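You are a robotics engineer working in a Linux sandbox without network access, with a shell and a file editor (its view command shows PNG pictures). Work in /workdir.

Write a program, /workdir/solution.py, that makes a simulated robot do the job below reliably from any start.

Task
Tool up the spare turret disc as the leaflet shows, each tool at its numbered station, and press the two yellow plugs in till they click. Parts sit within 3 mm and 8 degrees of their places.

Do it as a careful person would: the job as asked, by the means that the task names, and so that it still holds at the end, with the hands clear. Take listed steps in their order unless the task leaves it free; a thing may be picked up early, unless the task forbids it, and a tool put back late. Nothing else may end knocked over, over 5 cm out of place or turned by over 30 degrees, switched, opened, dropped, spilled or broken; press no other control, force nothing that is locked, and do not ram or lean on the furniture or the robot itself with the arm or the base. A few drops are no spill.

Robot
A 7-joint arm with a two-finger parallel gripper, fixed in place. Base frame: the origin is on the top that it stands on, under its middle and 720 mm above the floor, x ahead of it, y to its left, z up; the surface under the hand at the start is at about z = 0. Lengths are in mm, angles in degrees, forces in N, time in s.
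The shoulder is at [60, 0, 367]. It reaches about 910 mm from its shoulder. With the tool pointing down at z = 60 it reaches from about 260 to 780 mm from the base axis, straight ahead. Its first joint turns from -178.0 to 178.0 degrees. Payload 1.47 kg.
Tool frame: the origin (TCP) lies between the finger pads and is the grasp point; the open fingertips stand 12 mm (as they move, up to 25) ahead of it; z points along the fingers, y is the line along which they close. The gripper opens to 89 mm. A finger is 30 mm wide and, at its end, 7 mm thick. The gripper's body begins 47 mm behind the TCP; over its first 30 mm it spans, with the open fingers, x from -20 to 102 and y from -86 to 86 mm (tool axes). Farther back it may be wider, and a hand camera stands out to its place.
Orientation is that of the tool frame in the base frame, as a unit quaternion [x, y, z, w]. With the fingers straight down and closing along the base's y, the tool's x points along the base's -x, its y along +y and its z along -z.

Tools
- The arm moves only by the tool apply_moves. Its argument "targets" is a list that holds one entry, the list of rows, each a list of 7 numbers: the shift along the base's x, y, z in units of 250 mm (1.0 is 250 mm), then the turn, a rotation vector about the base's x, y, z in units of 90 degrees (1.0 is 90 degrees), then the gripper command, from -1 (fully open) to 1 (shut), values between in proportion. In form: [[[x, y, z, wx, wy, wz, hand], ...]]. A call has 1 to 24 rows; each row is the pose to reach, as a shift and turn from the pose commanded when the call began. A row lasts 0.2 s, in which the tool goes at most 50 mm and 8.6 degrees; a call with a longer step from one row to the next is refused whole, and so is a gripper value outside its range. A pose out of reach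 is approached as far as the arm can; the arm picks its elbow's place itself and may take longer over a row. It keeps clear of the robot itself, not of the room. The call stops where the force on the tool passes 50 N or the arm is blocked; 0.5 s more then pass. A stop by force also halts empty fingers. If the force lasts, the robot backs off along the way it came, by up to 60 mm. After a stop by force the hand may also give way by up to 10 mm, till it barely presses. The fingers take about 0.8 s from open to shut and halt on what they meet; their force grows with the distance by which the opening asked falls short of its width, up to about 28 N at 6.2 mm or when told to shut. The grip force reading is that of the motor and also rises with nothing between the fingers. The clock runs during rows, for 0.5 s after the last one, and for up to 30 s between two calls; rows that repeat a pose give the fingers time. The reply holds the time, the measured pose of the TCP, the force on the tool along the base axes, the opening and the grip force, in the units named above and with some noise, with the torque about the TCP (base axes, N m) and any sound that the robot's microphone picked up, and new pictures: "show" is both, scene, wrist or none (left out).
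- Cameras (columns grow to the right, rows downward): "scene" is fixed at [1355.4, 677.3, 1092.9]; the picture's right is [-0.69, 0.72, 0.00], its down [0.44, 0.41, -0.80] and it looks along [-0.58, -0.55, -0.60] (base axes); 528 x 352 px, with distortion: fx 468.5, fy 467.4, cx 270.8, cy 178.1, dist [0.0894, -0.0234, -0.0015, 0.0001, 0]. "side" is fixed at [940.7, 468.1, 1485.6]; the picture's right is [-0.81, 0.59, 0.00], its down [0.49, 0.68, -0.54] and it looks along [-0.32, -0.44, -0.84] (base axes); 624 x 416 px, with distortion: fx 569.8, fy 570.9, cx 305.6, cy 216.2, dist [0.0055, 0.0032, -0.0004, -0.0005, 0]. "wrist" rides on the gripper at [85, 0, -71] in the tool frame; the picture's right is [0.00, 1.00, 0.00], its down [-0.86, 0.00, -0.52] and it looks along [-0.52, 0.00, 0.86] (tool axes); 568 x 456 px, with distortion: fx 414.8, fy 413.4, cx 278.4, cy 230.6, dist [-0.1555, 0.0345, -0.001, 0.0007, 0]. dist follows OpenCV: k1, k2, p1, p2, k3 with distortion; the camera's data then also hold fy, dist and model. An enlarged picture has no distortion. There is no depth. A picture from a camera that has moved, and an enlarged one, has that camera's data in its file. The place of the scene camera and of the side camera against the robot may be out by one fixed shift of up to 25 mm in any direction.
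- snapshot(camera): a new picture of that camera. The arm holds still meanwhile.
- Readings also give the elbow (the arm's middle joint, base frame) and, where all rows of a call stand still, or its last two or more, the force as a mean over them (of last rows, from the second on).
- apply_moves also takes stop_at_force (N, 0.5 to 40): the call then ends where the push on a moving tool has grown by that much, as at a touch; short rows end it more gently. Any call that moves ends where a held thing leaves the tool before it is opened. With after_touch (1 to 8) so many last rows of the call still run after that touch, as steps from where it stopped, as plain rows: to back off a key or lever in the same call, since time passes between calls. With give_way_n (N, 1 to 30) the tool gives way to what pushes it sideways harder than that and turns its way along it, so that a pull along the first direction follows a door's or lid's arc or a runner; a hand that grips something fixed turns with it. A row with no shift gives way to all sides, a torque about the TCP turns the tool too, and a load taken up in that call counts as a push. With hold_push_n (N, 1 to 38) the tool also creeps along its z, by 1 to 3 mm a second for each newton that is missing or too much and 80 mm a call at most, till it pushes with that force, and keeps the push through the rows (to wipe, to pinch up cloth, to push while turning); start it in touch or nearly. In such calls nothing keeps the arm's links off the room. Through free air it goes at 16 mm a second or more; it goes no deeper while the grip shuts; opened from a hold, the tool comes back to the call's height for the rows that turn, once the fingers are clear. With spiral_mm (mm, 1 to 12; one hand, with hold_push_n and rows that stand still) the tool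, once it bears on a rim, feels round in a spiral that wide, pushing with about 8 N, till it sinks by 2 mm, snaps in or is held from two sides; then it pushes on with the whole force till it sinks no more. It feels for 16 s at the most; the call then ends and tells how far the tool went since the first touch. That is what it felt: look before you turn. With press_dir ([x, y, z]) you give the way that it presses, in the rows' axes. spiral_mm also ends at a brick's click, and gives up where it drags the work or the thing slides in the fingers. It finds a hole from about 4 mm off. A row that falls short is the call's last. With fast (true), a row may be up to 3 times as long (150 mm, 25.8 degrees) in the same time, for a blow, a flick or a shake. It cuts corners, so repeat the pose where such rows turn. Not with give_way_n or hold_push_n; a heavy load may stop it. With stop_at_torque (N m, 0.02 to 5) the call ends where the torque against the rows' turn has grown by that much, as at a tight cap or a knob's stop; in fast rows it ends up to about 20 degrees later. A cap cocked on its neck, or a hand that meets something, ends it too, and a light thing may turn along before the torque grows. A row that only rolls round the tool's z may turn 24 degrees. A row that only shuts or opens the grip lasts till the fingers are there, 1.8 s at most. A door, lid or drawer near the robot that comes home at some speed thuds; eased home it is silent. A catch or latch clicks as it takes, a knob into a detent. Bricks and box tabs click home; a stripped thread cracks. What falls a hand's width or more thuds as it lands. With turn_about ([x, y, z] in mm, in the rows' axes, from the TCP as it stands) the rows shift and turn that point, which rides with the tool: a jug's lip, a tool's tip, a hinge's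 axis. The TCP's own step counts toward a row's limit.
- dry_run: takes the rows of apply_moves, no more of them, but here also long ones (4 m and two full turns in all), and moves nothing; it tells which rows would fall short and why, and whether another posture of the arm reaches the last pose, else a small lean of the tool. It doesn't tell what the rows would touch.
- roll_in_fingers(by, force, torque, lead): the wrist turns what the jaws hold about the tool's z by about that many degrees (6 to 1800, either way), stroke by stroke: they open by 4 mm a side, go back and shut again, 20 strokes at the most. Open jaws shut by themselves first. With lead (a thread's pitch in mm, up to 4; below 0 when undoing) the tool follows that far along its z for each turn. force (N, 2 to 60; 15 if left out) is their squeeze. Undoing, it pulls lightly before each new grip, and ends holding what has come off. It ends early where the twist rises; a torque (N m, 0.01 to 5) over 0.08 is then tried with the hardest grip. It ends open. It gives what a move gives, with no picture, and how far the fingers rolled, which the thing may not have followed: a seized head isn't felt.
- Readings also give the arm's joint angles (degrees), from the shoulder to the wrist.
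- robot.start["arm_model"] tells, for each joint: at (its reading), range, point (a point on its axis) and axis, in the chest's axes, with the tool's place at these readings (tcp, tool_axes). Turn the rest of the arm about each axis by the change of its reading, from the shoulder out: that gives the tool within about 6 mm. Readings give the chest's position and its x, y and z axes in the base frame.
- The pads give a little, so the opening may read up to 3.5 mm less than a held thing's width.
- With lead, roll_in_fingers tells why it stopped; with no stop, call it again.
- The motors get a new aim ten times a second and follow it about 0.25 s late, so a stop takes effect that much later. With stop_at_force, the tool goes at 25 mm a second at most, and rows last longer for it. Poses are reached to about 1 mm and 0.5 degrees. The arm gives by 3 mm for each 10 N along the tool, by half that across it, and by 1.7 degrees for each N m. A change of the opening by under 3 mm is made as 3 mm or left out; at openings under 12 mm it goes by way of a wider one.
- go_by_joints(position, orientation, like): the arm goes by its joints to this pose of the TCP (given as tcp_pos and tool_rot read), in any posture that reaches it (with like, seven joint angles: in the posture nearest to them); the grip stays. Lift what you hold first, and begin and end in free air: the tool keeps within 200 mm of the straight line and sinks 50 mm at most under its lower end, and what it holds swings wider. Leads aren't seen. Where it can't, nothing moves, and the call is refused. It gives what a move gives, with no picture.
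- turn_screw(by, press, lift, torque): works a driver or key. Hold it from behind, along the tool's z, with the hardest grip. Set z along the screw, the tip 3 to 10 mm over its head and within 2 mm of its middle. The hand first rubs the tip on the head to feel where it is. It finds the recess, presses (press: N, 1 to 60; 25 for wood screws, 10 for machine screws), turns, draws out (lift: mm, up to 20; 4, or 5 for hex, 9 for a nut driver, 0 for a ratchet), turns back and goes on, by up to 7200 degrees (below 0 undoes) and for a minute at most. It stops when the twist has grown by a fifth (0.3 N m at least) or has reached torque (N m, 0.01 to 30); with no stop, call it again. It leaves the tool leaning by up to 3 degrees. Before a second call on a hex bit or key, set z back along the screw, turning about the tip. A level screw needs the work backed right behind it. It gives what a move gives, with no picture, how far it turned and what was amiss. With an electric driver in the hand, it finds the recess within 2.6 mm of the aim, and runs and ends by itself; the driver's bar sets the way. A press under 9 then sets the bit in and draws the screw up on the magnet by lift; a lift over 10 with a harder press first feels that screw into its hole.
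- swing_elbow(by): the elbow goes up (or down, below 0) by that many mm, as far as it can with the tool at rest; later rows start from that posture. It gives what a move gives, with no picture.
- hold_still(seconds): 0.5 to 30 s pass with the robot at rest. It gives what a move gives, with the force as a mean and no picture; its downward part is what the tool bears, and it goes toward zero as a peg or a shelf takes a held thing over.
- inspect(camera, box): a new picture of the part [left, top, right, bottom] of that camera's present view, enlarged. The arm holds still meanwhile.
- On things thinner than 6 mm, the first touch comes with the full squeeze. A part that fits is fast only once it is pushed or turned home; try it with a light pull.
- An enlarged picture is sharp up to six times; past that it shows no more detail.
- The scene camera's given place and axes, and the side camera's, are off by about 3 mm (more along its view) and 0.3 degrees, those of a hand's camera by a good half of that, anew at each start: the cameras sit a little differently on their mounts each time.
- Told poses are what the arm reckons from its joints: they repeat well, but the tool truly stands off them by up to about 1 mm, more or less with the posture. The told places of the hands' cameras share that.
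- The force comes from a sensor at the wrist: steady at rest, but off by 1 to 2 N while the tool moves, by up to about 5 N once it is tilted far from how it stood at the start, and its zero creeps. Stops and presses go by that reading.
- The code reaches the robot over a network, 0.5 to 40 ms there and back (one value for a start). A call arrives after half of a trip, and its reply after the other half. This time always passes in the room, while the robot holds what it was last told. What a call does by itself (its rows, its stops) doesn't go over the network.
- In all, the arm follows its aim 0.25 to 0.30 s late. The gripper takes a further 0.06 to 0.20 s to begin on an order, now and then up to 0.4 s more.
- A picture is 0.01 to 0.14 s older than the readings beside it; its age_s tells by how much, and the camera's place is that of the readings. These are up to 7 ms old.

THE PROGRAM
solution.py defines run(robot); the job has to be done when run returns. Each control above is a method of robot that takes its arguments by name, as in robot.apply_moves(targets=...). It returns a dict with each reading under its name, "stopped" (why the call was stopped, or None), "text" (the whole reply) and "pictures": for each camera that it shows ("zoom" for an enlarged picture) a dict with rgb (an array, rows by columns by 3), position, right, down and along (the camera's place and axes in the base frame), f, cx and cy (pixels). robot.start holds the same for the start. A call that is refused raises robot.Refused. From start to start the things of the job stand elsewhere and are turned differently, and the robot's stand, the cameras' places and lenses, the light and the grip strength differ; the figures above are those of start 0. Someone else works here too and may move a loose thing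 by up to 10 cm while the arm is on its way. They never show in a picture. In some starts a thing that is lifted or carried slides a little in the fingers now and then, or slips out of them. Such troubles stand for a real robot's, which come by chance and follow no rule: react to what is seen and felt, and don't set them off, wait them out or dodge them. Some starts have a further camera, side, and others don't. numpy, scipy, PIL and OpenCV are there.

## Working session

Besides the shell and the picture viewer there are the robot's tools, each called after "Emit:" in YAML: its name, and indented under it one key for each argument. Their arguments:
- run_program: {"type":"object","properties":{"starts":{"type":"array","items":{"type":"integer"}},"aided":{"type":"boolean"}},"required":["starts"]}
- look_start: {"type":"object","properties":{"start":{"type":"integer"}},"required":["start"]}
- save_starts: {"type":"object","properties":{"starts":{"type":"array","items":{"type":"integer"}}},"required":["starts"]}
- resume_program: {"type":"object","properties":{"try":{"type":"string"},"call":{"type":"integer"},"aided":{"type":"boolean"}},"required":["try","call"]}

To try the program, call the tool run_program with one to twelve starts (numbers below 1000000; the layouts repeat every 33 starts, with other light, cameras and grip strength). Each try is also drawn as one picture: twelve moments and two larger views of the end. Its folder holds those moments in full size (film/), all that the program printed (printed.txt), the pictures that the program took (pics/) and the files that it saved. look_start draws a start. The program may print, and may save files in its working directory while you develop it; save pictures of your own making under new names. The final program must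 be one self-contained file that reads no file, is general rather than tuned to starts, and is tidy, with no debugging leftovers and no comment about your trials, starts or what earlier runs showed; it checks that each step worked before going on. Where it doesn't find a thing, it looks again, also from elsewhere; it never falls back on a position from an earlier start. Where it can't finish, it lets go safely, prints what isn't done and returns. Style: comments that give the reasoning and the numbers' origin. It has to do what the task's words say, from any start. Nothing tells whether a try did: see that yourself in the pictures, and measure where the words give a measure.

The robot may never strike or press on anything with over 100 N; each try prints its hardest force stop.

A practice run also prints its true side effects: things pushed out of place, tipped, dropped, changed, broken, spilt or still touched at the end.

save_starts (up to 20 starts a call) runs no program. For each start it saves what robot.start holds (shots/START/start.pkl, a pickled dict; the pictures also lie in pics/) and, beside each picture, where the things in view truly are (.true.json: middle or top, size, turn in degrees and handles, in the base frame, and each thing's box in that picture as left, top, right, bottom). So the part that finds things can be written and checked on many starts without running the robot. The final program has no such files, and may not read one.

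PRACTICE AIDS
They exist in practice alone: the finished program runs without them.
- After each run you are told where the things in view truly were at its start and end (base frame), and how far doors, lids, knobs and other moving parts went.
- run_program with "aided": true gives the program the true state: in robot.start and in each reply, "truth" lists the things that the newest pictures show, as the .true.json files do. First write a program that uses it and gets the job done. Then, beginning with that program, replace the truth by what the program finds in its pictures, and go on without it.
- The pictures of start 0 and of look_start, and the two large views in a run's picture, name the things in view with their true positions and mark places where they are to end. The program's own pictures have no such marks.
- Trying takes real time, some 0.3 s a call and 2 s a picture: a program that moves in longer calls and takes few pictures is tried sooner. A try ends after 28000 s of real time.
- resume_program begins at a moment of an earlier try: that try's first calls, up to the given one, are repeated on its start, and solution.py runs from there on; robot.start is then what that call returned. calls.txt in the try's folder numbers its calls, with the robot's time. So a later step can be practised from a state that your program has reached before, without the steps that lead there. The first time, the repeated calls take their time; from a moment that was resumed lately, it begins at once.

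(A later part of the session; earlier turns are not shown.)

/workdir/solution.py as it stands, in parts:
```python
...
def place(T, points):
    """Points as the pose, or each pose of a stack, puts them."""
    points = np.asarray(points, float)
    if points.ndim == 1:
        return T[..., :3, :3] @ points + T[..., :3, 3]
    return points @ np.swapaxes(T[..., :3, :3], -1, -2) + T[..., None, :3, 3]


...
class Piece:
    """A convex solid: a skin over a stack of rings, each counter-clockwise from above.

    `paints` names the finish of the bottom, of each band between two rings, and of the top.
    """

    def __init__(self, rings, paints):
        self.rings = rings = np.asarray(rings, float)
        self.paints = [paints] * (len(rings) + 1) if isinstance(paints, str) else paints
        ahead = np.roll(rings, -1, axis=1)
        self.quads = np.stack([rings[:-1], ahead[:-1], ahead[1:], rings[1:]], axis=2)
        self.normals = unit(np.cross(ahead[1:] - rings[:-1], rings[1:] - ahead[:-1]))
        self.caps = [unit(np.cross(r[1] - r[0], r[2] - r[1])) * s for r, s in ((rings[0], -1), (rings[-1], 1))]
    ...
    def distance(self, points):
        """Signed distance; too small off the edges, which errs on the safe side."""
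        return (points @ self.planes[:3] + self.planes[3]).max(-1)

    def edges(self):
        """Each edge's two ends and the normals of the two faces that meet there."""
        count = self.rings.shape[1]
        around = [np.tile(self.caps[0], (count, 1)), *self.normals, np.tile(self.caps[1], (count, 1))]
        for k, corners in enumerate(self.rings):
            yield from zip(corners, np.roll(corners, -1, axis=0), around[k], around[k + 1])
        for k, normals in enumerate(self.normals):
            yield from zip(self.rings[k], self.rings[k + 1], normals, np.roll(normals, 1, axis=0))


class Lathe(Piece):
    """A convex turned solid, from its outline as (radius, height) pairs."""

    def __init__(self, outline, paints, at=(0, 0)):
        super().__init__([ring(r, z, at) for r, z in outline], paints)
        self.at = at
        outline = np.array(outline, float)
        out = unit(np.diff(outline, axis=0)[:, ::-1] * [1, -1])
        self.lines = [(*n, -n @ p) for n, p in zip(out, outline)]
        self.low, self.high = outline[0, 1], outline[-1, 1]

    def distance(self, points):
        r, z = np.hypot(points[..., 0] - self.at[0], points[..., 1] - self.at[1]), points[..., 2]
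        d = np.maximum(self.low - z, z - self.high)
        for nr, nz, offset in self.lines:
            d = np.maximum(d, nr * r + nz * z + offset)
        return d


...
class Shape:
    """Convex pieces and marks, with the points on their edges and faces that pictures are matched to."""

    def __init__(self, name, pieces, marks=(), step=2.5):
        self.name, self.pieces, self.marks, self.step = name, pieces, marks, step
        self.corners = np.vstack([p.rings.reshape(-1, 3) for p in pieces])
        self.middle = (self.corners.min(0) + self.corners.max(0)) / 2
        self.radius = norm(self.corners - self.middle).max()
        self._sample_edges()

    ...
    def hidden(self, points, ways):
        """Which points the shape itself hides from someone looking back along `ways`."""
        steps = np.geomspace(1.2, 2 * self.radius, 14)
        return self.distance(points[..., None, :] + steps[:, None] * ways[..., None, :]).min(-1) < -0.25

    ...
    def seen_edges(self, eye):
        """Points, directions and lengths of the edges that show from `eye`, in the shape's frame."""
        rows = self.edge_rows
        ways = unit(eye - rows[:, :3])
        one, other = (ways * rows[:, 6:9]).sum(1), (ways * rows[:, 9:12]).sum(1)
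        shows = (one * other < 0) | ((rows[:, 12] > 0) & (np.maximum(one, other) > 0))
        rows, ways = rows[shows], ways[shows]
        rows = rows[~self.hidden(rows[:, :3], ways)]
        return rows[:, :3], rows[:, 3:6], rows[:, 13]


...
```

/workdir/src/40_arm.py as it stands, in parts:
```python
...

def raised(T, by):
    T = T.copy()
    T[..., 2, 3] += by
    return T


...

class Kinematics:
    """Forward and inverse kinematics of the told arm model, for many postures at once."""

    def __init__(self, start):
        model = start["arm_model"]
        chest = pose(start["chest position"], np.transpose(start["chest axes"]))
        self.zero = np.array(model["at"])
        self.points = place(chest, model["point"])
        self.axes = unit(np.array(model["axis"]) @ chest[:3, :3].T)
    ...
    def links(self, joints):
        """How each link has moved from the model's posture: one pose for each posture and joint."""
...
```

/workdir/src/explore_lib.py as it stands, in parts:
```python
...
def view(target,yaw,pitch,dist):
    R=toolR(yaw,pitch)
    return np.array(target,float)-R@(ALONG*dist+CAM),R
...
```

```bash
cd /workdir; cat > src/10_geom.py <<'E'
import itertools
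from dataclasses import dataclass, field
from functools import cached_property, lru_cache

import cv2
import numpy as np
from scipy.spatial.transform import Rotation

# Lengths are in mm, angles in degrees, forces in N.  A pose is a 4x4 matrix.

# ------------------------------------------------------------------ geometry

X, Y, Z = np.eye(3)


def pose(at=(0, 0, 0), rot=np.eye(3)):
    """One pose, or a stack of them."""
    at = np.asarray(at, float)
    T = np.zeros((*np.broadcast_shapes(at.shape[:-1], rot.shape[:-2]), 4, 4))
    T[..., :3, :3], T[..., :3, 3], T[..., 3, 3] = rot, at, 1
    return T


def turn(axis, angle=1.0):
    """The rotation about `axis` by `angle` times its length; either may be a stack."""
    vector = np.asarray(axis, float) * np.asarray(angle, float)[..., None]
    return Rotation.from_rotvec(vector.reshape(-1, 3), degrees=True).as_matrix().reshape(*vector.shape, 3)


def rotation_vector(R):
    return Rotation.from_matrix(R).as_rotvec(degrees=True)


def swing(a, b):
    """The least rotation that takes the unit vector a to b."""
    axis = np.cross(a, b)
    return turn(unit(axis) if norm(axis) > 1e-6 else Y, angle_between(a, b))


def inverse(T):
    back = np.swapaxes(T[..., :3, :3], -1, -2)
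    return pose(-(back @ T[..., :3, 3:])[..., 0], back)


def place(T, points):
    """Points as the pose, or each pose of a stack, puts them."""
    points = np.asarray(points, float)
    if points.ndim == 1:
        return T[..., :3, :3] @ points + T[..., :3, 3]
    return points @ np.swapaxes(T[..., :3, :3], -1, -2) + T[..., None, :3, 3]


def nudged(T, about, twist):
    """The pose turned round the point `about` by the rotation vector twist[3:] and shifted by twist[:3]."""
    R = turn(twist[..., 3:])
    return pose(about + twist[..., :3] - (R @ about[..., None])[..., 0], R) @ T


def raised(T, by):
    return pose(np.multiply.outer(by, Z)) @ T


def norm(v):
    return np.sqrt((v * v).sum(-1))


def unit(v):
    return v / np.maximum(norm(v), 1e-9)[..., None]


def angle_between(a, b):
    return np.degrees(np.arccos(np.clip((a * b).sum(-1), -1, 1)))


def heading(v):
    return np.degrees(np.arctan2(v[..., 1], v[..., 0]))


def wrap(angle):
    return (angle + 180) % 360 - 180


def grid(*axes):
    return np.array(list(itertools.product(*axes)), float)


def ring(radius, z, at=(0, 0), n=24):
    a = (np.arange(n) + 0.5) * 2 * np.pi / n
    return np.column_stack([at[0] + radius * np.cos(a), at[1] + radius * np.sin(a), np.full(n, z)])


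def spread_directions(n):
    """Unit vectors spread evenly over the sphere, on a golden-angle spiral."""
    z, a = 1 - (2 * np.arange(n) + 1) / n, np.arange(n) * np.pi * (3 - 5 ** 0.5)
    return np.column_stack([np.sqrt(1 - z * z) * np.cos(a), np.sqrt(1 - z * z) * np.sin(a), z])


DIRECTIONS = spread_directions(160)


class Piece:
    """A convex solid: a skin over a stack of rings, each counter-clockwise from above.

    `paints` names the finish of the bottom, of each band between two rings, and of the top.
    """
    bulge = 1.0

    def __init__(self, rings, paints):
        self.rings = rings = np.asarray(rings, float)
        paints = [paints] * (len(rings) + 1) if isinstance(paints, str) else paints
        ahead = np.roll(rings, -1, axis=1)
        quads = np.stack([rings[:-1], ahead[:-1], ahead[1:], rings[1:]], axis=2)
        self.normals = unit(np.cross(ahead[1:] - rings[:-1], rings[1:] - ahead[:-1]))
        self.caps = [unit(np.cross(r[1] - r[0], r[2] - r[1])) * s for r, s in ((rings[0], -1), (rings[-1], 1))]
        self.faces = [(rings[0][::-1], self.caps[0], paints[0]), (rings[-1], self.caps[1], paints[-1])]
        for band, normals, paint in zip(quads, self.normals, paints[1:]):
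            self.faces += [(quad, normal, paint) for quad, normal in zip(band, normals)]
        self.planes = np.array([[*normal, -normal @ corners[0]] for corners, normal, _ in self.faces]).T
        self.corners = rings.reshape(-1, 3)
        self.middle = self.corners.mean(0)
        self.radius = norm(self.corners - self.middle).max()

    def distance(self, points):
        """Signed distance; too small off the edges, which errs on the safe side."""
        return (points @ self.planes[:3] + self.planes[3]).max(-1)

    def cast(self, starts, rays):
        """How many of its lengths each ray goes till it meets the piece (inf if never), and the face met."""
        rate = rays @ self.planes[:3] + 1e-12
        reach = -(starts @ self.planes[:3] + self.planes[3]) / rate
        entries = np.where(rate < 0, reach, -np.inf)
        near, far = entries.max(-1), np.where(rate > 0, reach, np.inf).min(-1)
        return np.where((near < far) & (near > 0), near, np.inf), entries.argmax(-1)

    def edges(self):
        """Each edge's two ends and the normals of the two faces that meet there."""
        count = self.rings.shape[1]
        around = [np.tile(self.caps[0], (count, 1)), *self.normals, np.tile(self.caps[1], (count, 1))]
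        for k, corners in enumerate(self.rings):
            corners = corners + (corners - corners.mean(0)) * (self.bulge - 1)
            yield from zip(corners, np.roll(corners, -1, axis=0), around[k], around[k + 1])
        for k, normals in enumerate(self.normals):
            yield from zip(self.rings[k], self.rings[k + 1], normals, np.roll(normals, 1, axis=0))


class Lathe(Piece):
    """A convex turned solid, from its outline as (radius, height) pairs."""
    bulge = 1 / np.cos(np.pi / 24)  # puts the middles of a ring's 24 sides on the true circle

    def __init__(self, outline, paints, at=(0, 0)):
        super().__init__([ring(r, z, at) for r, z in outline], paints)
        self.at = at
        outline = np.array(outline, float)
        out = unit(np.diff(outline, axis=0)[:, ::-1] * [1, -1])
        self.lines = [(*n, -n @ p) for n, p in zip(out, outline)]
        self.low, self.high = outline[0, 1], outline[-1, 1]

    def distance(self, points):
        r, z = np.hypot(points[..., 0] - self.at[0], points[..., 1] - self.at[1]), points[..., 2]
        d = np.maximum(self.low - z, z - self.high)
        for nr, nz, offset in self.lines:
            d = np.maximum(d, nr * r + nz * z + offset)
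        return d


def prism(outline, low, high, paints):
    return Piece([[(x, y, z) for x, y in outline] for z in (low, high)], paints)


def rectangle(xs, ys, z):
    return [(xs[0], ys[0], z), (xs[1], ys[0], z), (xs[1], ys[1], z), (xs[0], ys[1], z)]


def block(xs, ys, zs, paints):
    return Piece([rectangle(xs, ys, z) for z in zs], paints)


@dataclass
class Mark:
    """A round patch on an upper face: a screw head, a chamfer or, with a depth, a hole."""
    at: tuple
    radius: float
    paint: str
    depth: float = 0

    def covers(self, points):
        off = points - self.at
        return (norm(off[..., :2]) < self.radius) & (abs(off[..., 2]) < 1)


class Shape:
    """Convex pieces and marks, with the points on their edges and faces that pictures are matched to."""

    def __init__(self, pieces, marks=(), step=2.5):
        self.pieces, self.marks, self.step = pieces, marks, step
        self.corners = np.vstack([p.corners for p in pieces])
        self.middle = (self.corners.min(0) + self.corners.max(0)) / 2
        self.radius = norm(self.corners - self.middle).max()

    def distance(self, points):
        return np.min([p.distance(points) for p in self.pieces], axis=0)

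    def hidden(self, points, ways):
        """Which points the shape itself hides from someone looking back along `ways`."""
        steps = np.geomspace(1.2, 2 * self.radius, 14)
        return self.distance(points[..., None, :] + steps[:, None] * ways[..., None, :]).min(-1) < -0.25

    def marked(self, points, paints):
        for mark in self.marks:
            paints = np.where(mark.covers(points), PAINT[mark.paint], paints)
        return paints

    def surface(self, count):
        """Evenly strewn points of the outside: places, normals, paints, and the area that each stands for."""
        fans = [(corners[0], b, c, normal, np.full(3, PAINT[paint])) for piece in self.pieces
                for corners, normal, paint in piece.faces for b, c in zip(corners[1:], corners[2:])]
        a, b, c, normals, paints = np.array(fans).transpose(1, 0, 2)
        areas = np.cumsum(norm(np.cross(b - a, c - a))) / 2
        along = (np.arange(count) + 0.5) / count * areas[-1]
        k = np.searchsorted(areas, along)
        out = np.sqrt((areas[k] - along) / np.diff(areas, prepend=0)[k])[:, None]
        across = (np.arange(count) * 0.618034 % 1)[:, None]
        points = a[k] + out * ((b - a)[k] + across * (c - b)[k])
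        keep = self.distance(points + 0.3 * normals[k]) > 0
        paints = self.marked(points, paints[k, 0].astype(int))
        return points[keep], normals[k][keep], paints[keep], areas[-1] / count

    @cached_property
    def skin(self):
        """The surface points, and for each of DIRECTIONS the area that they show to it unhidden."""
        points, normals, paints, area = self.surface(520)
        return points, normals, paints, area * ~self.hidden(points[None], DIRECTIONS[:, None])

    @cached_property
    def edge_rows(self):
        edges = [edge for piece in self.pieces for edge in piece.edges()]
        for mark in self.marks:
            rim = ring(mark.radius * Lathe.bulge, mark.at[2], mark.at)
            edges += [(a, b, Z, Z) for a, b in zip(rim, np.roll(rim, -1, axis=0))]
        rows = []
        for a, b, one, other in edges:
            length = norm(b - a)
            count = int(length / self.step + 0.71) or 1
            # Facets of a round face meet at 15 degrees; they show as an edge only in outline.
            crease = not 1e-3 < angle_between(one, other) < 20
            rows += [[*(a + (b - a) * (k + 0.5) / count), *((b - a) / length), *one, *other, crease, length / count]
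                     for k in range(count)]
        return np.array(rows)

    def seen_edges(self, eye):
        """Points, directions and lengths of the edges that show from `eye`, in the shape's frame."""
        rows = self.edge_rows
        ways = unit(eye - rows[:, :3])
        one, other = (ways * rows[:, 6:9]).sum(1), (ways * rows[:, 9:12]).sum(1)
        shows = (one * other < 0) | ((rows[:, 12] > 0) & (np.maximum(one, other) > 0))
        rows, ways = rows[shows], ways[shows]
        rows = rows[~self.hidden(rows[:, :3], ways)]
        return rows[:, :3], rows[:, 3:6], rows[:, 13]


@dataclass(eq=False)
class Body:
    shape: Shape
    pose: np.ndarray

    @property
    def middle(self):
        return place(self.pose, self.shape.middle)
E
cat > src/20_models.py <<'E'


# -------------------------------------------------- what the things look like

# Each finish as the mean and spread of its colour (see Picture.colours) against the table's wood.
FINISHES = {
    "wood": ((0.0, 0.0, 0.0), (0.15, 0.03, 0.05)),
    "alu": ((0.4, -0.2, -0.4), (0.15, 0.05, 0.06)),
    "aluside": ((0.0, -0.2, -0.4), (0.3, 0.05, 0.1)),
    "paper": ((0.3, -0.2, -0.3), (0.2, 0.05, 0.06)),
    "orange": ((0.0, 0.4, 0.3), (0.3, 0.1, 0.15)),
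    "slate": ((-0.4, -0.3, -0.5), (0.3, 0.05, 0.06)),
    "iron": ((-0.4, -0.3, -0.5), (0.3, 0.05, 0.06)),
    "dark": ((-1.0, -0.2, -0.4), (0.3, 0.05, 0.1)),
    "hole": ((-1.0, -0.2, -0.4), (0.3, 0.05, 0.1)),
    "black": ((-0.8, -0.2, -0.4), (0.35, 0.05, 0.1)),
    "steel": ((-0.2, -0.15, -0.3), (0.35, 0.08, 0.12)),
    "brass": ((0.0, 0.05, 0.5), (0.35, 0.08, 0.2)),
    "gold": ((0.0, 0.05, 0.5), (0.35, 0.08, 0.2)),
    "yellow": ((0.1, -0.05, 0.6), (0.25, 0.05, 0.2)),
    "any": ((0.0, 0.0, 0.0), (1.0, 1.0, 1.0)),
}
PAINT = {name: k for k, name in enumerate(FINISHES)}

# All sizes below were measured with the hand's camera and by touch.

DISC_TOP = 50.0
STATION_RADIUS, PIN_RADIUS, NUMBER_RADIUS = 90.0, 107.0, 53.0


def on_disc(station, radius=STATION_RADIUS):
    """Stations count anticlockwise from the disc's x axis."""
    return turn(Z, 45 * (station - 1)) @ (radius, 0, DISC_TOP)


DISC = Shape([block((-108, 108), (-108, 108), (0, 8), "iron"),
              Piece([ring(135, z, n=8) for z in (8, DISC_TOP)], ["aluside", "aluside", "alu"]),
              Lathe([(36.3, DISC_TOP), (36.3, 54.2)], "alu")],
             [Mark(on_disc(k), 8.8, "any", 30) for k in range(1, 9)], step=6)
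HOLDER_RACK = Shape([block((-128, 128), (-75.5, 75.5), (0, 36), "orange")],
                    [Mark((x, y, 36), 9, "hole", 30) for x in (-99, -33, 33, 99) for y in (-40, 40)], step=6)
TOOL_RACK = Shape([block((-108, 108), (-62, 62), (0, 32), ["dark", "dark", "slate"])],
                  [Mark((x, y, 32), r, "hole", 26.5) for x in (-84, -28, 28, 84) for y, r in ((-36, 6.8), (36, 10.8))],
                  step=6)


def sign_board(half_width, foot, back, top, depth):
    """A printed board that faces along y and leans back, with the room that its stand takes."""
    xs = (-half_width, half_width)
    return Shape([Piece([rectangle(xs, (-3, 0), foot), rectangle(xs, (-back - 3, -back), top)], "paper"),
                  Piece([rectangle(xs, (-depth, -4), 0), rectangle(xs, (-back - 5, -back - 4), top - 2)], "any")], step=8)


LEAFLET = sign_board(210, 1, 152, 265, 193)
TOOL_LIST = sign_board(125, 15, 107, 230, 112)

# The plate and foot that the arm stands on, in the base frame.
MOUNT = Shape([block((-144, 136), (-129, 217), (60, 100), "any"), Lathe([(85, 0), (85, 60)], "any"),
               Lathe([(66, 100), (66, 400)], "any", (60, 0))])

# The parts have their origin at the foot and z along their axis.
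PLUG = Shape([Lathe([(7, 0), (8, 1), (8, 14)], "yellow"), Lathe([(16, 14), (16, 18)], "yellow"),
              Lathe([(9, 18), (9, 33), (8, 34)], "yellow")])
SHANK = Lathe([(6.5, 0), (8, 1.5), (8, 30)], "steel")
ROUND = Shape([SHANK, Lathe([(20, 30), (20, 62.5), (18.5, 64)], ["black", "black", "steel", "black"])],
              [Mark((0, 0, 64), 11.8, "steel"), Mark((0, 0, 64), 10.3, "black", 28)])
SQUARE = Shape([SHANK, block((-20, 22), (-18, 18), (30, 64), "black"), Lathe([(3, 22), (3, 30)], "steel", (17, 0)),
                block((22, 44.5), (-5.8, 5.8), (50, 62), "steel"),
                prism([(35, 0), (42.5, -4.5), (50, 0), (42.5, 4.5)], 62, 65, "brass")],
               [Mark((x, 0, 64), 4.2, "steel") for x in (-9.5, 9.5)])
SLEEVE = Shape([Lathe([(9, 0), (10, 1), (10, 26)], "brass"), Lathe([(14, 26), (14, 37), (13, 38)], "brass")],
               [Mark((0, 0, 38), 6.6, "hole", 40)])
COUNTERSINK = Shape([Lathe([(5, 0), (6, 1), (6, 64)], "steel"), Lathe([(6, 64), (12.5, 67), (12.5, 73), (0.3, 87)], "steel")])


def drill(length, point, paint):
    return Shape([Lathe([(5, 0), (6, 1), (6, length - point), (1, length)], paint)])


SPOT_DRILL, TAP, TWIST_DRILL = drill(79, 6, "steel"), drill(102, 3, "black"), drill(121, 4, "gold")


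@lru_cache
def hand_shape(gap):
    """The gripper at this opening, in the tool frame, up to the wrist."""
    tip = finger_tip(gap)
    inner, closed = gap / 2, 89 - gap
    knuckle_y, knuckle_z = 86 - 0.35 * closed, -68 + 0.38 * closed
    pieces = [block((-25, 25), (-51, 51), (-75, -47), "any"), block((-37, 37), (-51, 51), (-152, -75), "any"),
              Lathe([(40, -290), (40, -152)], "any"), block((-56, -32), (-22, 22), (-118, -80), "any"),
              block((75, 108), (-14, 14), (-99, -65), "any"), block((35, 85), (-14, 14), (-125, -85), "any")]
    for side in (1, -1):
        def span(a, b):
            return sorted((side * a, side * b))
        pieces += [block((-15, 15), span(inner, inner + 7), (tip - 38, tip), "any"),
                   block((-9, 9), span(inner + 7, inner + 14), (tip - 50, tip - 8), "any"),
                   Piece([rectangle((-14, 14), span(20, knuckle_y), knuckle_z - 8),
                          rectangle((-14, 14), span(inner + 3, inner + 20), tip - 38)], "any")]
    return Shape(pieces)


def finger_tip(gap):
    """How far the tips stand ahead of the TCP: the fingers swing on 55 mm links."""
    return np.sqrt(55 ** 2 - (35.5 - (89 - gap) / 2) ** 2) - 30
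E
cat > src/30_vision.py <<'E'


# -------------------------------------------------------------------- seeing

CAMERA_MOUNT = pose((85, 0, -71), turn(Y, -31) @ turn(Z, 90))  # as told; axes: right, down, along


class Camera:
    """The hand camera's lens, and what has been learnt of it: its true seat, and the colour of wood."""

    def __init__(self, shot):
        self.height, self.width = shot["rgb"].shape[:2]
        self.f, self.centre = np.array([shot["f"], shot.get("fy", shot["f"])]), np.array([shot["cx"], shot["cy"]])
        self.dist = np.array(shot.get("dist", np.zeros(5)), float)
        pixels = np.dstack(np.meshgrid(np.arange(self.width), np.arange(self.height))).reshape(-1, 1, 2)
        lens = np.array([[self.f[0], 0, self.centre[0]], [0, self.f[1], self.centre[1]], [0, 0, 1]])
        flat = cv2.undistortPointsIter(pixels.astype(float), lens, self.dist, None, None, (cv2.TERM_CRITERIA_COUNT, 20, 0))
        self.rays = np.dstack([flat.reshape(self.height, self.width, 2), np.ones((self.height, self.width))])
        self.seat = np.eye(4)
        self.wood = np.array([5.1, 0.18, 0.38])

    def project(self, points):
        """Pixels of points in the camera's frame; what is behind it lands far outside."""
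        depth = np.maximum(points[..., 2], 1.0)
        x, y = points[..., 0] / depth, points[..., 1] / depth
        k1, k2, p1, p2, k3 = self.dist
        r2 = np.minimum(x * x + y * y, 2.0)
        scale = 1 + r2 * (k1 + r2 * (k2 + r2 * k3)) + 2 * (p1 * y + p2 * x)
        return np.stack([(x * scale + p2 * r2) * self.f[0] + self.centre[0],
                         (y * scale + p1 * r2) * self.f[1] + self.centre[1]], -1)


class Picture:
    """A picture of the hand camera, with the hand as it then stood."""

    def __init__(self, camera, shot, gap):
        self.camera, self.rgb = camera, shot["rgb"]
        axes = np.column_stack([shot["right"], shot["down"], shot["along"]])
        self.told = pose(shot["position"], Rotation.from_matrix(axes).as_matrix())
        self.hand = Body(hand_shape(round(gap)), self.told @ inverse(CAMERA_MOUNT))
        self.smooth = cv2.GaussianBlur(self.rgb.astype(np.float32), (0, 0), 0.8)
        # Brightness, red against green and green against blue, as logarithms; the 20 damps grain in the dark.
        r, g, b = np.moveaxis(np.log(self.smooth + 20), 2, 0)
        colours = np.dstack([(r + g + b) / 3, r - g, g - b])
        # Exposure and white balance float, so colours are taken against the table's wood.
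        some = colours[::4, ::4].reshape(-1, 3)
        for width in (1.0, 0.5):
            wooden = (abs(some - camera.wood) < width * np.array([0.6, 0.15, 0.22])).all(1)
            if wooden.mean() > 0.04:
                camera.wood = np.median(some[wooden], axis=0)
        self.colours = (colours - camera.wood).astype(np.float32)

    @property
    def pose(self):
        return self.told @ self.camera.seat

    @property
    def eye(self):
        return self.pose[:3, 3]

    def pixels(self, points):
        return self.camera.project(place(inverse(self.pose), points))


def likelihoods(colours):
    """Log density of each finish at each colour; Student's t, as glints and shadows are common."""
    planes = []
    for mean, spread in FINISHES.values():
        off = (colours - np.float32(mean)) / np.float32(spread)
        planes.append(-4.5 * np.log1p((off * off).sum(-1) / 6) - np.float32(np.log(spread).sum()))
    return np.array(planes)


class Window:
    """A picture, or its part round a place, beside what the known bodies would show there.

    `gain[paint]` tells for each pixel how much better that paint explains it than they do.
    """

    def __init__(self, picture, bodies, about=None, radius=0, cells=150):
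        self.picture, camera = picture, picture.camera
        low, high = np.zeros(2), np.array([camera.width, camera.height])
        if about is not None:
            ball = picture.pixels(about + radius * DIRECTIONS)
            low, high = np.clip(ball.min(0), 0, high - 1), np.clip(ball.max(0), 1, high)
        self.stride = int(np.ceil((high - low).max() / cells))
        self.low = low.astype(int)
        cut = tuple(slice(a, int(np.ceil(b)), self.stride) for a, b in zip(self.low[::-1], high[::-1]))
        self.rays = camera.rays[cut] @ picture.pose[:3, :3].T
        self.size = np.array(self.rays.shape[1::-1])
        self.depth = np.full(self.rays.shape[:2], 1e5)
        self.paint = np.full(self.rays.shape[:2], PAINT["any"])
        for body in [picture.hand, *bodies]:
            self._draw(body)
        self.colours = picture.colours[cut]

    def _draw(self, body):
        eye, rays = place(inverse(body.pose), self.picture.eye), self.rays @ body.pose[:3, :3]
        ways = unit(rays)
        for piece in body.shape.pieces:
            to = piece.middle - eye
            near = to @ to - np.maximum(ways @ to, 0) ** 2 < piece.radius ** 2
            if near.any():
                depth, face = piece.cast(eye, rays[near])
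                front = depth < self.depth[near]
                near[near] = front
                paints = np.array([PAINT[paint] for *_, paint in piece.faces])[face[front]]
                self.depth[near] = depth[front]
                self.paint[near] = body.shape.marked(eye + depth[front, None] * rays[near], paints)

    @cached_property
    def gain(self):
        fits = likelihoods(self.colours)
        gain = np.clip(fits - np.take_along_axis(fits, self.paint[None], 0), -3, 3) / 3
        gain[PAINT["any"]] = 0
        return (gain * (self.paint != PAINT["any"])).reshape(len(gain), -1)

    def look_up(self, points):
        """For points in the camera's frame: their cells, and which of them lie open to view."""
        cell = np.rint((self.picture.camera.project(points) - self.low) / self.stride).astype(int)
        inside = ((cell >= 0) & (cell < self.size)).all(-1)
        index = (cell[..., 1] * self.size[0] + cell[..., 0]) * inside
        return index, inside & (points[..., 2] < self.depth.ravel()[index] + 4)
E
cat > devlib.py <<'E'
import pickle,time,glob,os,sys
for _f in sorted(glob.glob('/workdir/src/[1-8]0_*.py')):
    exec(compile(open(_f).read(),_f,'exec'))
def sheet(ims,cols,out='v/m.png',names=None):
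    H=max(i.shape[0] for i in ims); W=max(i.shape[1] for i in ims)
    rows=(len(ims)+cols-1)//cols; M=np.zeros((rows*H,cols*W,3),np.uint8)
    for k,i in enumerate(ims):
        M[k//cols*H:k//cols*H+i.shape[0],k%cols*W:k%cols*W+i.shape[1]]=i
        if names: cv2.putText(M,str(names[k]),(k%cols*W+3,k//cols*H+14),0,0.45,(255,0,0),1)
    cv2.imwrite(out,M[...,::-1])
SH={'round':ROUND,'brass':SLEEVE,'spot':SPOT_DRILL,'twist':TWIST_DRILL,'countersink':COUNTERSINK,'thread':TAP,'square':SQUARE,'yellow':PLUG}
def load(run):
    L=pickle.load(open(f'/workdir/runs/{run}/log.pkl','rb')); cam=Camera(L[0]['pic'])
    P={e['tag']:Picture(cam,e['pic'],e['state']['finger_gap']) for e in L}
    th={(t['name'],tuple(t['centre'])):t for e in L for t in e['truth'] or []}
    return cam,P,list(th.values())
def true_bodies(th):
    c=lambda n:np.array([t['centre'] for t in th if n in t['name']])
    yaw=[t['yaw'] for t in th if 'twist' in t['name']][0]+180; R=turn(Z,yaw)
    D=(c('twist')[0]+R@[181,6,0])*[1,1,0]
    B=[Body(Shape([block((-650,650),(-480,310),(-30,0),'wood')]),pose(D,R)),Body(MOUNT,np.eye(4)),Body(DISC,pose(D,R@turn(Z,90))),Body(HOLDER_RACK,pose(D+R@[285,30,0],R)),Body(TOOL_RACK,pose(D+R@[-265,30,0],R)),Body(TOOL_LIST,pose(D+R@[-230,-370,0],R))]
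    for t in th:
        if t['name']=='leaflet':
            Q=turn(Z,t['yaw']+180); B.append(Body(LEAFLET,pose(np.array(t['centre'])*[1,1,0]+Q@[0,96.5,0],Q)))
        elif t['tilt'] in (0,180):
            S=SH[t['name'].split()[0]]; Q=turn(Z,t['yaw']+180)@turn(X,t['tilt']); B.append(Body(S,pose(t['centre']-Q@S.middle,Q)))
    return B
def draw(p,bodies,s=1,col=(0,255,0)):
    im=cv2.resize(p.rgb,None,fx=s,fy=s,interpolation=cv2.INTER_CUBIC) if s!=1 else p.rgb.copy()
    for b in bodies:
        P,_,_=b.shape.seen_edges(place(inverse(b.pose),p.eye))
        for u in p.pixels(place(b.pose,P)):
            if abs(u).max()<3000: cv2.circle(im,tuple(((u+.5)*s*8-4).astype(int)),5,col,-1,cv2.LINE_AA,3)
    return im
E
python3 - <<'E'
import re
s=open('/workdir/src/40_arm.py').read()
a=s.index('def raised'); b=s.index('class Kinematics')
open('/workdir/src/40_arm.py','w').write(s[:a]+s[b:])
E
cat > t1.py <<'E'
from devlib import *
cam,P,th=load('011_start13'); B=true_bodies(th)
L=pickle.load(open('runs/011_start13/log.pkl','rb')); e=L[0]
print((inverse(pose(e['state']['tcp_pos'],Rotation.from_quat(e['state']['tool_rot']).as_matrix()))@P[e['tag']].told).round(3)); print(CAMERA_MOUNT.round(3))
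ims=[]; rng=np.random.default_rng(1); C=rng.integers(0,255,(20,3))
for k in ('s-70_600','s-45_400','cal0'):
    t=time.time(); w=Window(P[k],B,cells=600); print(time.time()-t)
    ims.append((P[k].rgb*.6+C[w.paint]*.4).astype(np.uint8))
sheet(ims,3)
E
python3 t1.py
```

```text
[[ 1.0000e-03 -8.5600e-01 -5.1700e-01  8.4991e+01]
 [ 1.0000e+00  2.0000e-03 -1.0000e-03  3.0400e-01]
 [ 2.0000e-03 -5.1700e-01  8.5600e-01 -7.1420e+01]
 [ 0.0000e+00  0.0000e+00  0.0000e+00  1.0000e+00]]
[[  0.     -0.857  -0.515  85.   ]
 [  1.      0.      0.      0.   ]
 [  0.     -0.515   0.857 -71.   ]
 [  0.      0.      0.      1.   ]]
0.422987699508667
0.3461182117462158
0.3928089141845703
```

View /workdir/v/m.png

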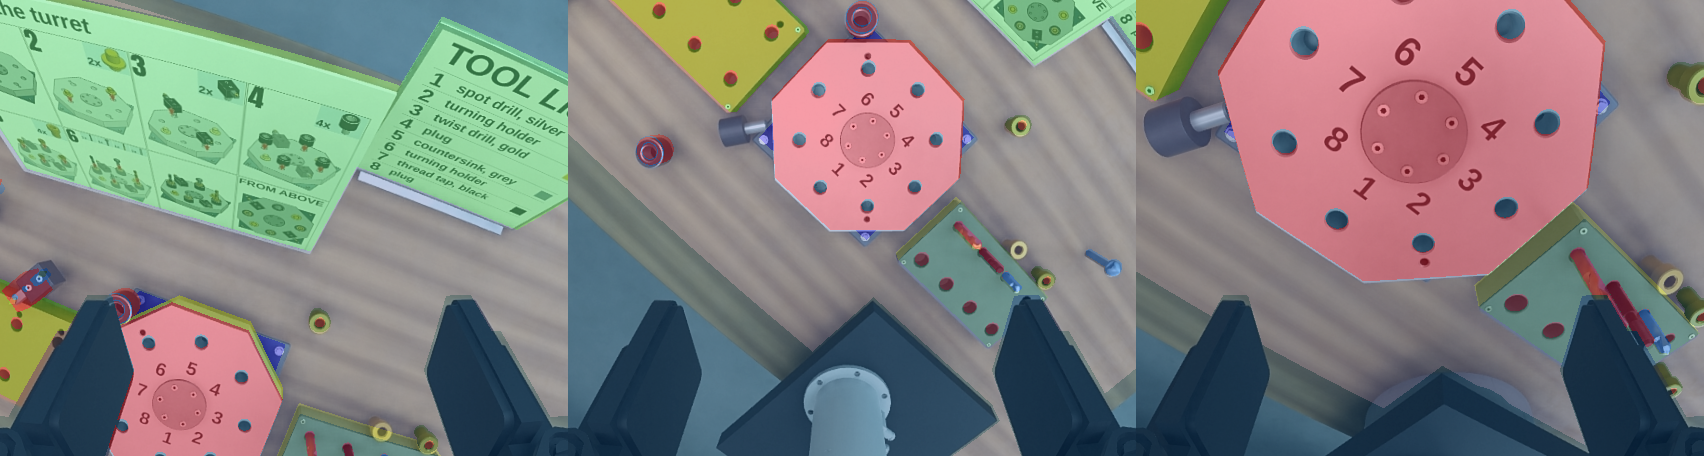

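```bash
cd /workdir; sed -i "s/Q=turn(Z,t\['yaw'\]+180)@turn(X/Q=turn(Z,t['yaw'])@turn(X/; s/(-480,310)/(-460,260)/; s/block((-650,650)/block((-550,550)/" devlib.py; sed -i 's/Lathe(\[(85, 0), (85, 60)\]/Lathe([(112, 0), (112, 60)]/' src/20_models.py
cat > t1.py <<'E'
from devlib import *
D={k:[] for k in FINISHES}; per={k:[] for k in FINISHES}
for r in sorted(glob.glob('runs/011_*')):
    cam,P,th=load(r[5:]); B=true_bodies(th); d={k:[] for k in FINISHES}; ws=[]
    for k,p in P.items():
        w=Window(p,B,cells=300); lab=w.paint.astype(np.uint8); ok=cv2.erode(lab,np.ones((3,3)))==cv2.dilate(lab,np.ones((3,3)))
        for n,i in PAINT.items():
            c=w.colours[ok&(lab==i)]
            if len(c): d[n].append(c[::max(1,len(c)//300)])
        r_,g,b=np.moveaxis(np.log(p.smooth+20),2,0); ws.append(np.array([((r_+g+b)/3)[0,0],(r_-g)[0,0],(g-b)[0,0]])-p.colours[0,0])
    ws=np.array(ws); print(r,'wood',ws.min(0).round(2),ws.max(0).round(2))
    for n in d:
        if d[n]: D[n].append(np.vstack(d[n])); per[n].append(np.median(D[n][-1],0))
np.set_printoptions(suppress=True,linewidth=200)
for n in D:
    if D[n]:
        c=np.vstack(D[n]); q=np.percentile(c,[5,16,50,84,95],axis=0); print(n,len(c),'l',q[:,0].round(2),'a',q[:,1].round(2),'b',q[:,2].round(2),'perstart sd',np.std(per[n],0).round(2))
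pickle.dump(D,open('/tmp/col.pkl','wb'))
ims=[];ns=[]
for n in D:
    if D[n] and n!='any':
        c=np.vstack(D[n]); im=np.zeros((200,400,3),np.uint8)
        for j,(i,lo,hi) in enumerate(((1,-.5,.7),(2,-.8,1.2))):
            h=np.histogram2d(c[:,0],c[:,i],(100,100),((-1.6,.9),(lo,hi)))[0][::-1]; h=np.sqrt(h/h.max())*255
            im[:,j*200:j*200+200]=cv2.resize(h,(200,200),interpolation=cv2.INTER_NEAREST)[...,None]; im[72,:,1]=90; im[:,j*200+int(-lo/(hi-lo)*200),1]=90; im[:,j*200,2]=255
        ims.append(im); ns.append(n)
sheet(ims,4,names=ns)
E
python3 t1.py
```

```text
runs/011_start0 wood [4.91 0.09 0.27] [5.27 0.13 0.32]
runs/011_start13 wood [4.87 0.08 0.28] [5.16 0.11 0.32]
runs/011_start14 wood [4.86 0.11 0.29] [5.2  0.14 0.33]
runs/011_start15 wood [4.9  0.12 0.3 ] [5.25 0.16 0.35]
runs/011_start2 wood [4.96 0.17 0.33] [5.25 0.2  0.37]
runs/011_start21 wood [4.85 0.13 0.32] [5.11 0.17 0.37]
runs/011_start25 wood [5.01 0.13 0.27] [5.29 0.16 0.31]
runs/011_start27 wood [4.97 0.11 0.29] [5.28 0.14 0.34]
runs/011_start3 wood [4.87 0.12 0.28] [5.26 0.15 0.32]
runs/011_start4 wood [5.04 0.14 0.32] [5.27 0.17 0.36]
runs/011_start5 wood [4.89 0.08 0.28] [5.14 0.14 0.32]
runs/011_start51 wood [4.82 0.12 0.31] [5.16 0.16 0.34]
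wood 54617 l [-0.3  -0.13 -0.01  0.08  0.17] a [-0.15 -0.02 -0.    0.01  0.03] b [-0.23 -0.03 -0.    0.02  0.04] perstart sd [0.01 0.   0.  ]
alu 44889 l [0.17 0.32 0.42 0.5  0.56] a [-0.24 -0.22 -0.19 -0.15 -0.13] b [-0.33 -0.31 -0.3  -0.28 -0.28] perstart sd [0.02 0.01 0.01]
aluside 13664 l [-0.52 -0.43 -0.31 -0.16 -0.11] a [-0.24 -0.21 -0.13 -0.07 -0.01] b [-0.29 -0.27 -0.2  -0.13 -0.1 ] perstart sd [0.03 0.01 0.02]
paper 23518 l [-0.21  0.06  0.27  0.37  0.44] a [-0.18 -0.16 -0.14 -0.13 -0.13] b [-0.26 -0.25 -0.23 -0.22 -0.21] perstart sd [0.05 0.01 0.01]
orange 40006 l [-0.84 -0.38 -0.01  0.06  0.1 ] a [0.16 0.24 0.32 0.39 0.46] b [0.08 0.13 0.21 0.3  0.4 ] perstart sd [0.02 0.03 0.02]
slate 35034 l [-0.25 -0.19 -0.12 -0.05 -0.01] a [-0.28 -0.27 -0.25 -0.23 -0.22] b [-0.36 -0.35 -0.33 -0.33 -0.32] perstart sd [0.03 0.   0.  ]
iron 8316 l [-0.58 -0.48 -0.27  0.29  0.45] a [-0.38 -0.35 -0.28 -0.19 -0.15] b [-0.38 -0.37 -0.34 -0.3  -0.28] perstart sd [0.04 0.01 0.01]
dark 17379 l [-1.15 -1.09 -0.98 -0.64 -0.51] a [-0.23 -0.22 -0.17 -0.15 -0.12] b [-0.31 -0.29 -0.27 -0.24 -0.22] perstart sd [0.05 0.01 0.01]
hole 11872 l [-1.39 -1.3  -1.13 -0.9  -0.73] a [-0.3  -0.27  0.32  0.58  0.65] b [-0.37 -0.35  0.22  0.46  0.56] perstart sd [0.03 0.07 0.05]
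black 33317 l [-1.21 -1.09 -0.77 -0.45 -0.32] a [-0.25 -0.23 -0.17 -0.04  0.02] b [-0.35 -0.32 -0.28 -0.13 -0.06] perstart sd [0.08 0.02 0.02]
steel 10106 l [-0.57 -0.48 -0.13  0.24  0.37] a [-0.27 -0.24 -0.2  -0.09 -0.05] b [-0.32 -0.3  -0.28 -0.12 -0.08] perstart sd [0.09 0.02 0.01]
brass 12361 l [-0.83 -0.71 -0.46  0.13  0.26] a [-0.07 -0.02  0.08  0.18  0.2 ] b [0.25 0.4  0.54 0.71 0.76] perstart sd [0.17 0.05 0.05]
gold 6032 l [-0.89 -0.79 -0.62 -0.41 -0.04] a [-0.09 -0.05  0.04  0.11  0.16] b [0.   0.25 0.55 0.69 0.77] perstart sd [0.05 0.01 0.03]
yellow 6855 l [-0.52 -0.3   0.03  0.16  0.21] a [-0.14 -0.1  -0.03  0.05  0.11] b [0.38 0.45 0.63 1.02 1.38] perstart sd [0.02 0.02 0.04]
any 54459 l [-1.13 -0.98 -0.06  0.1   0.17] a [-0.27 -0.24 -0.2  -0.01  0.01] b [-0.31 -0.29 -0.26 -0.01  0.02] perstart sd [0.03 0.   0.01]
```

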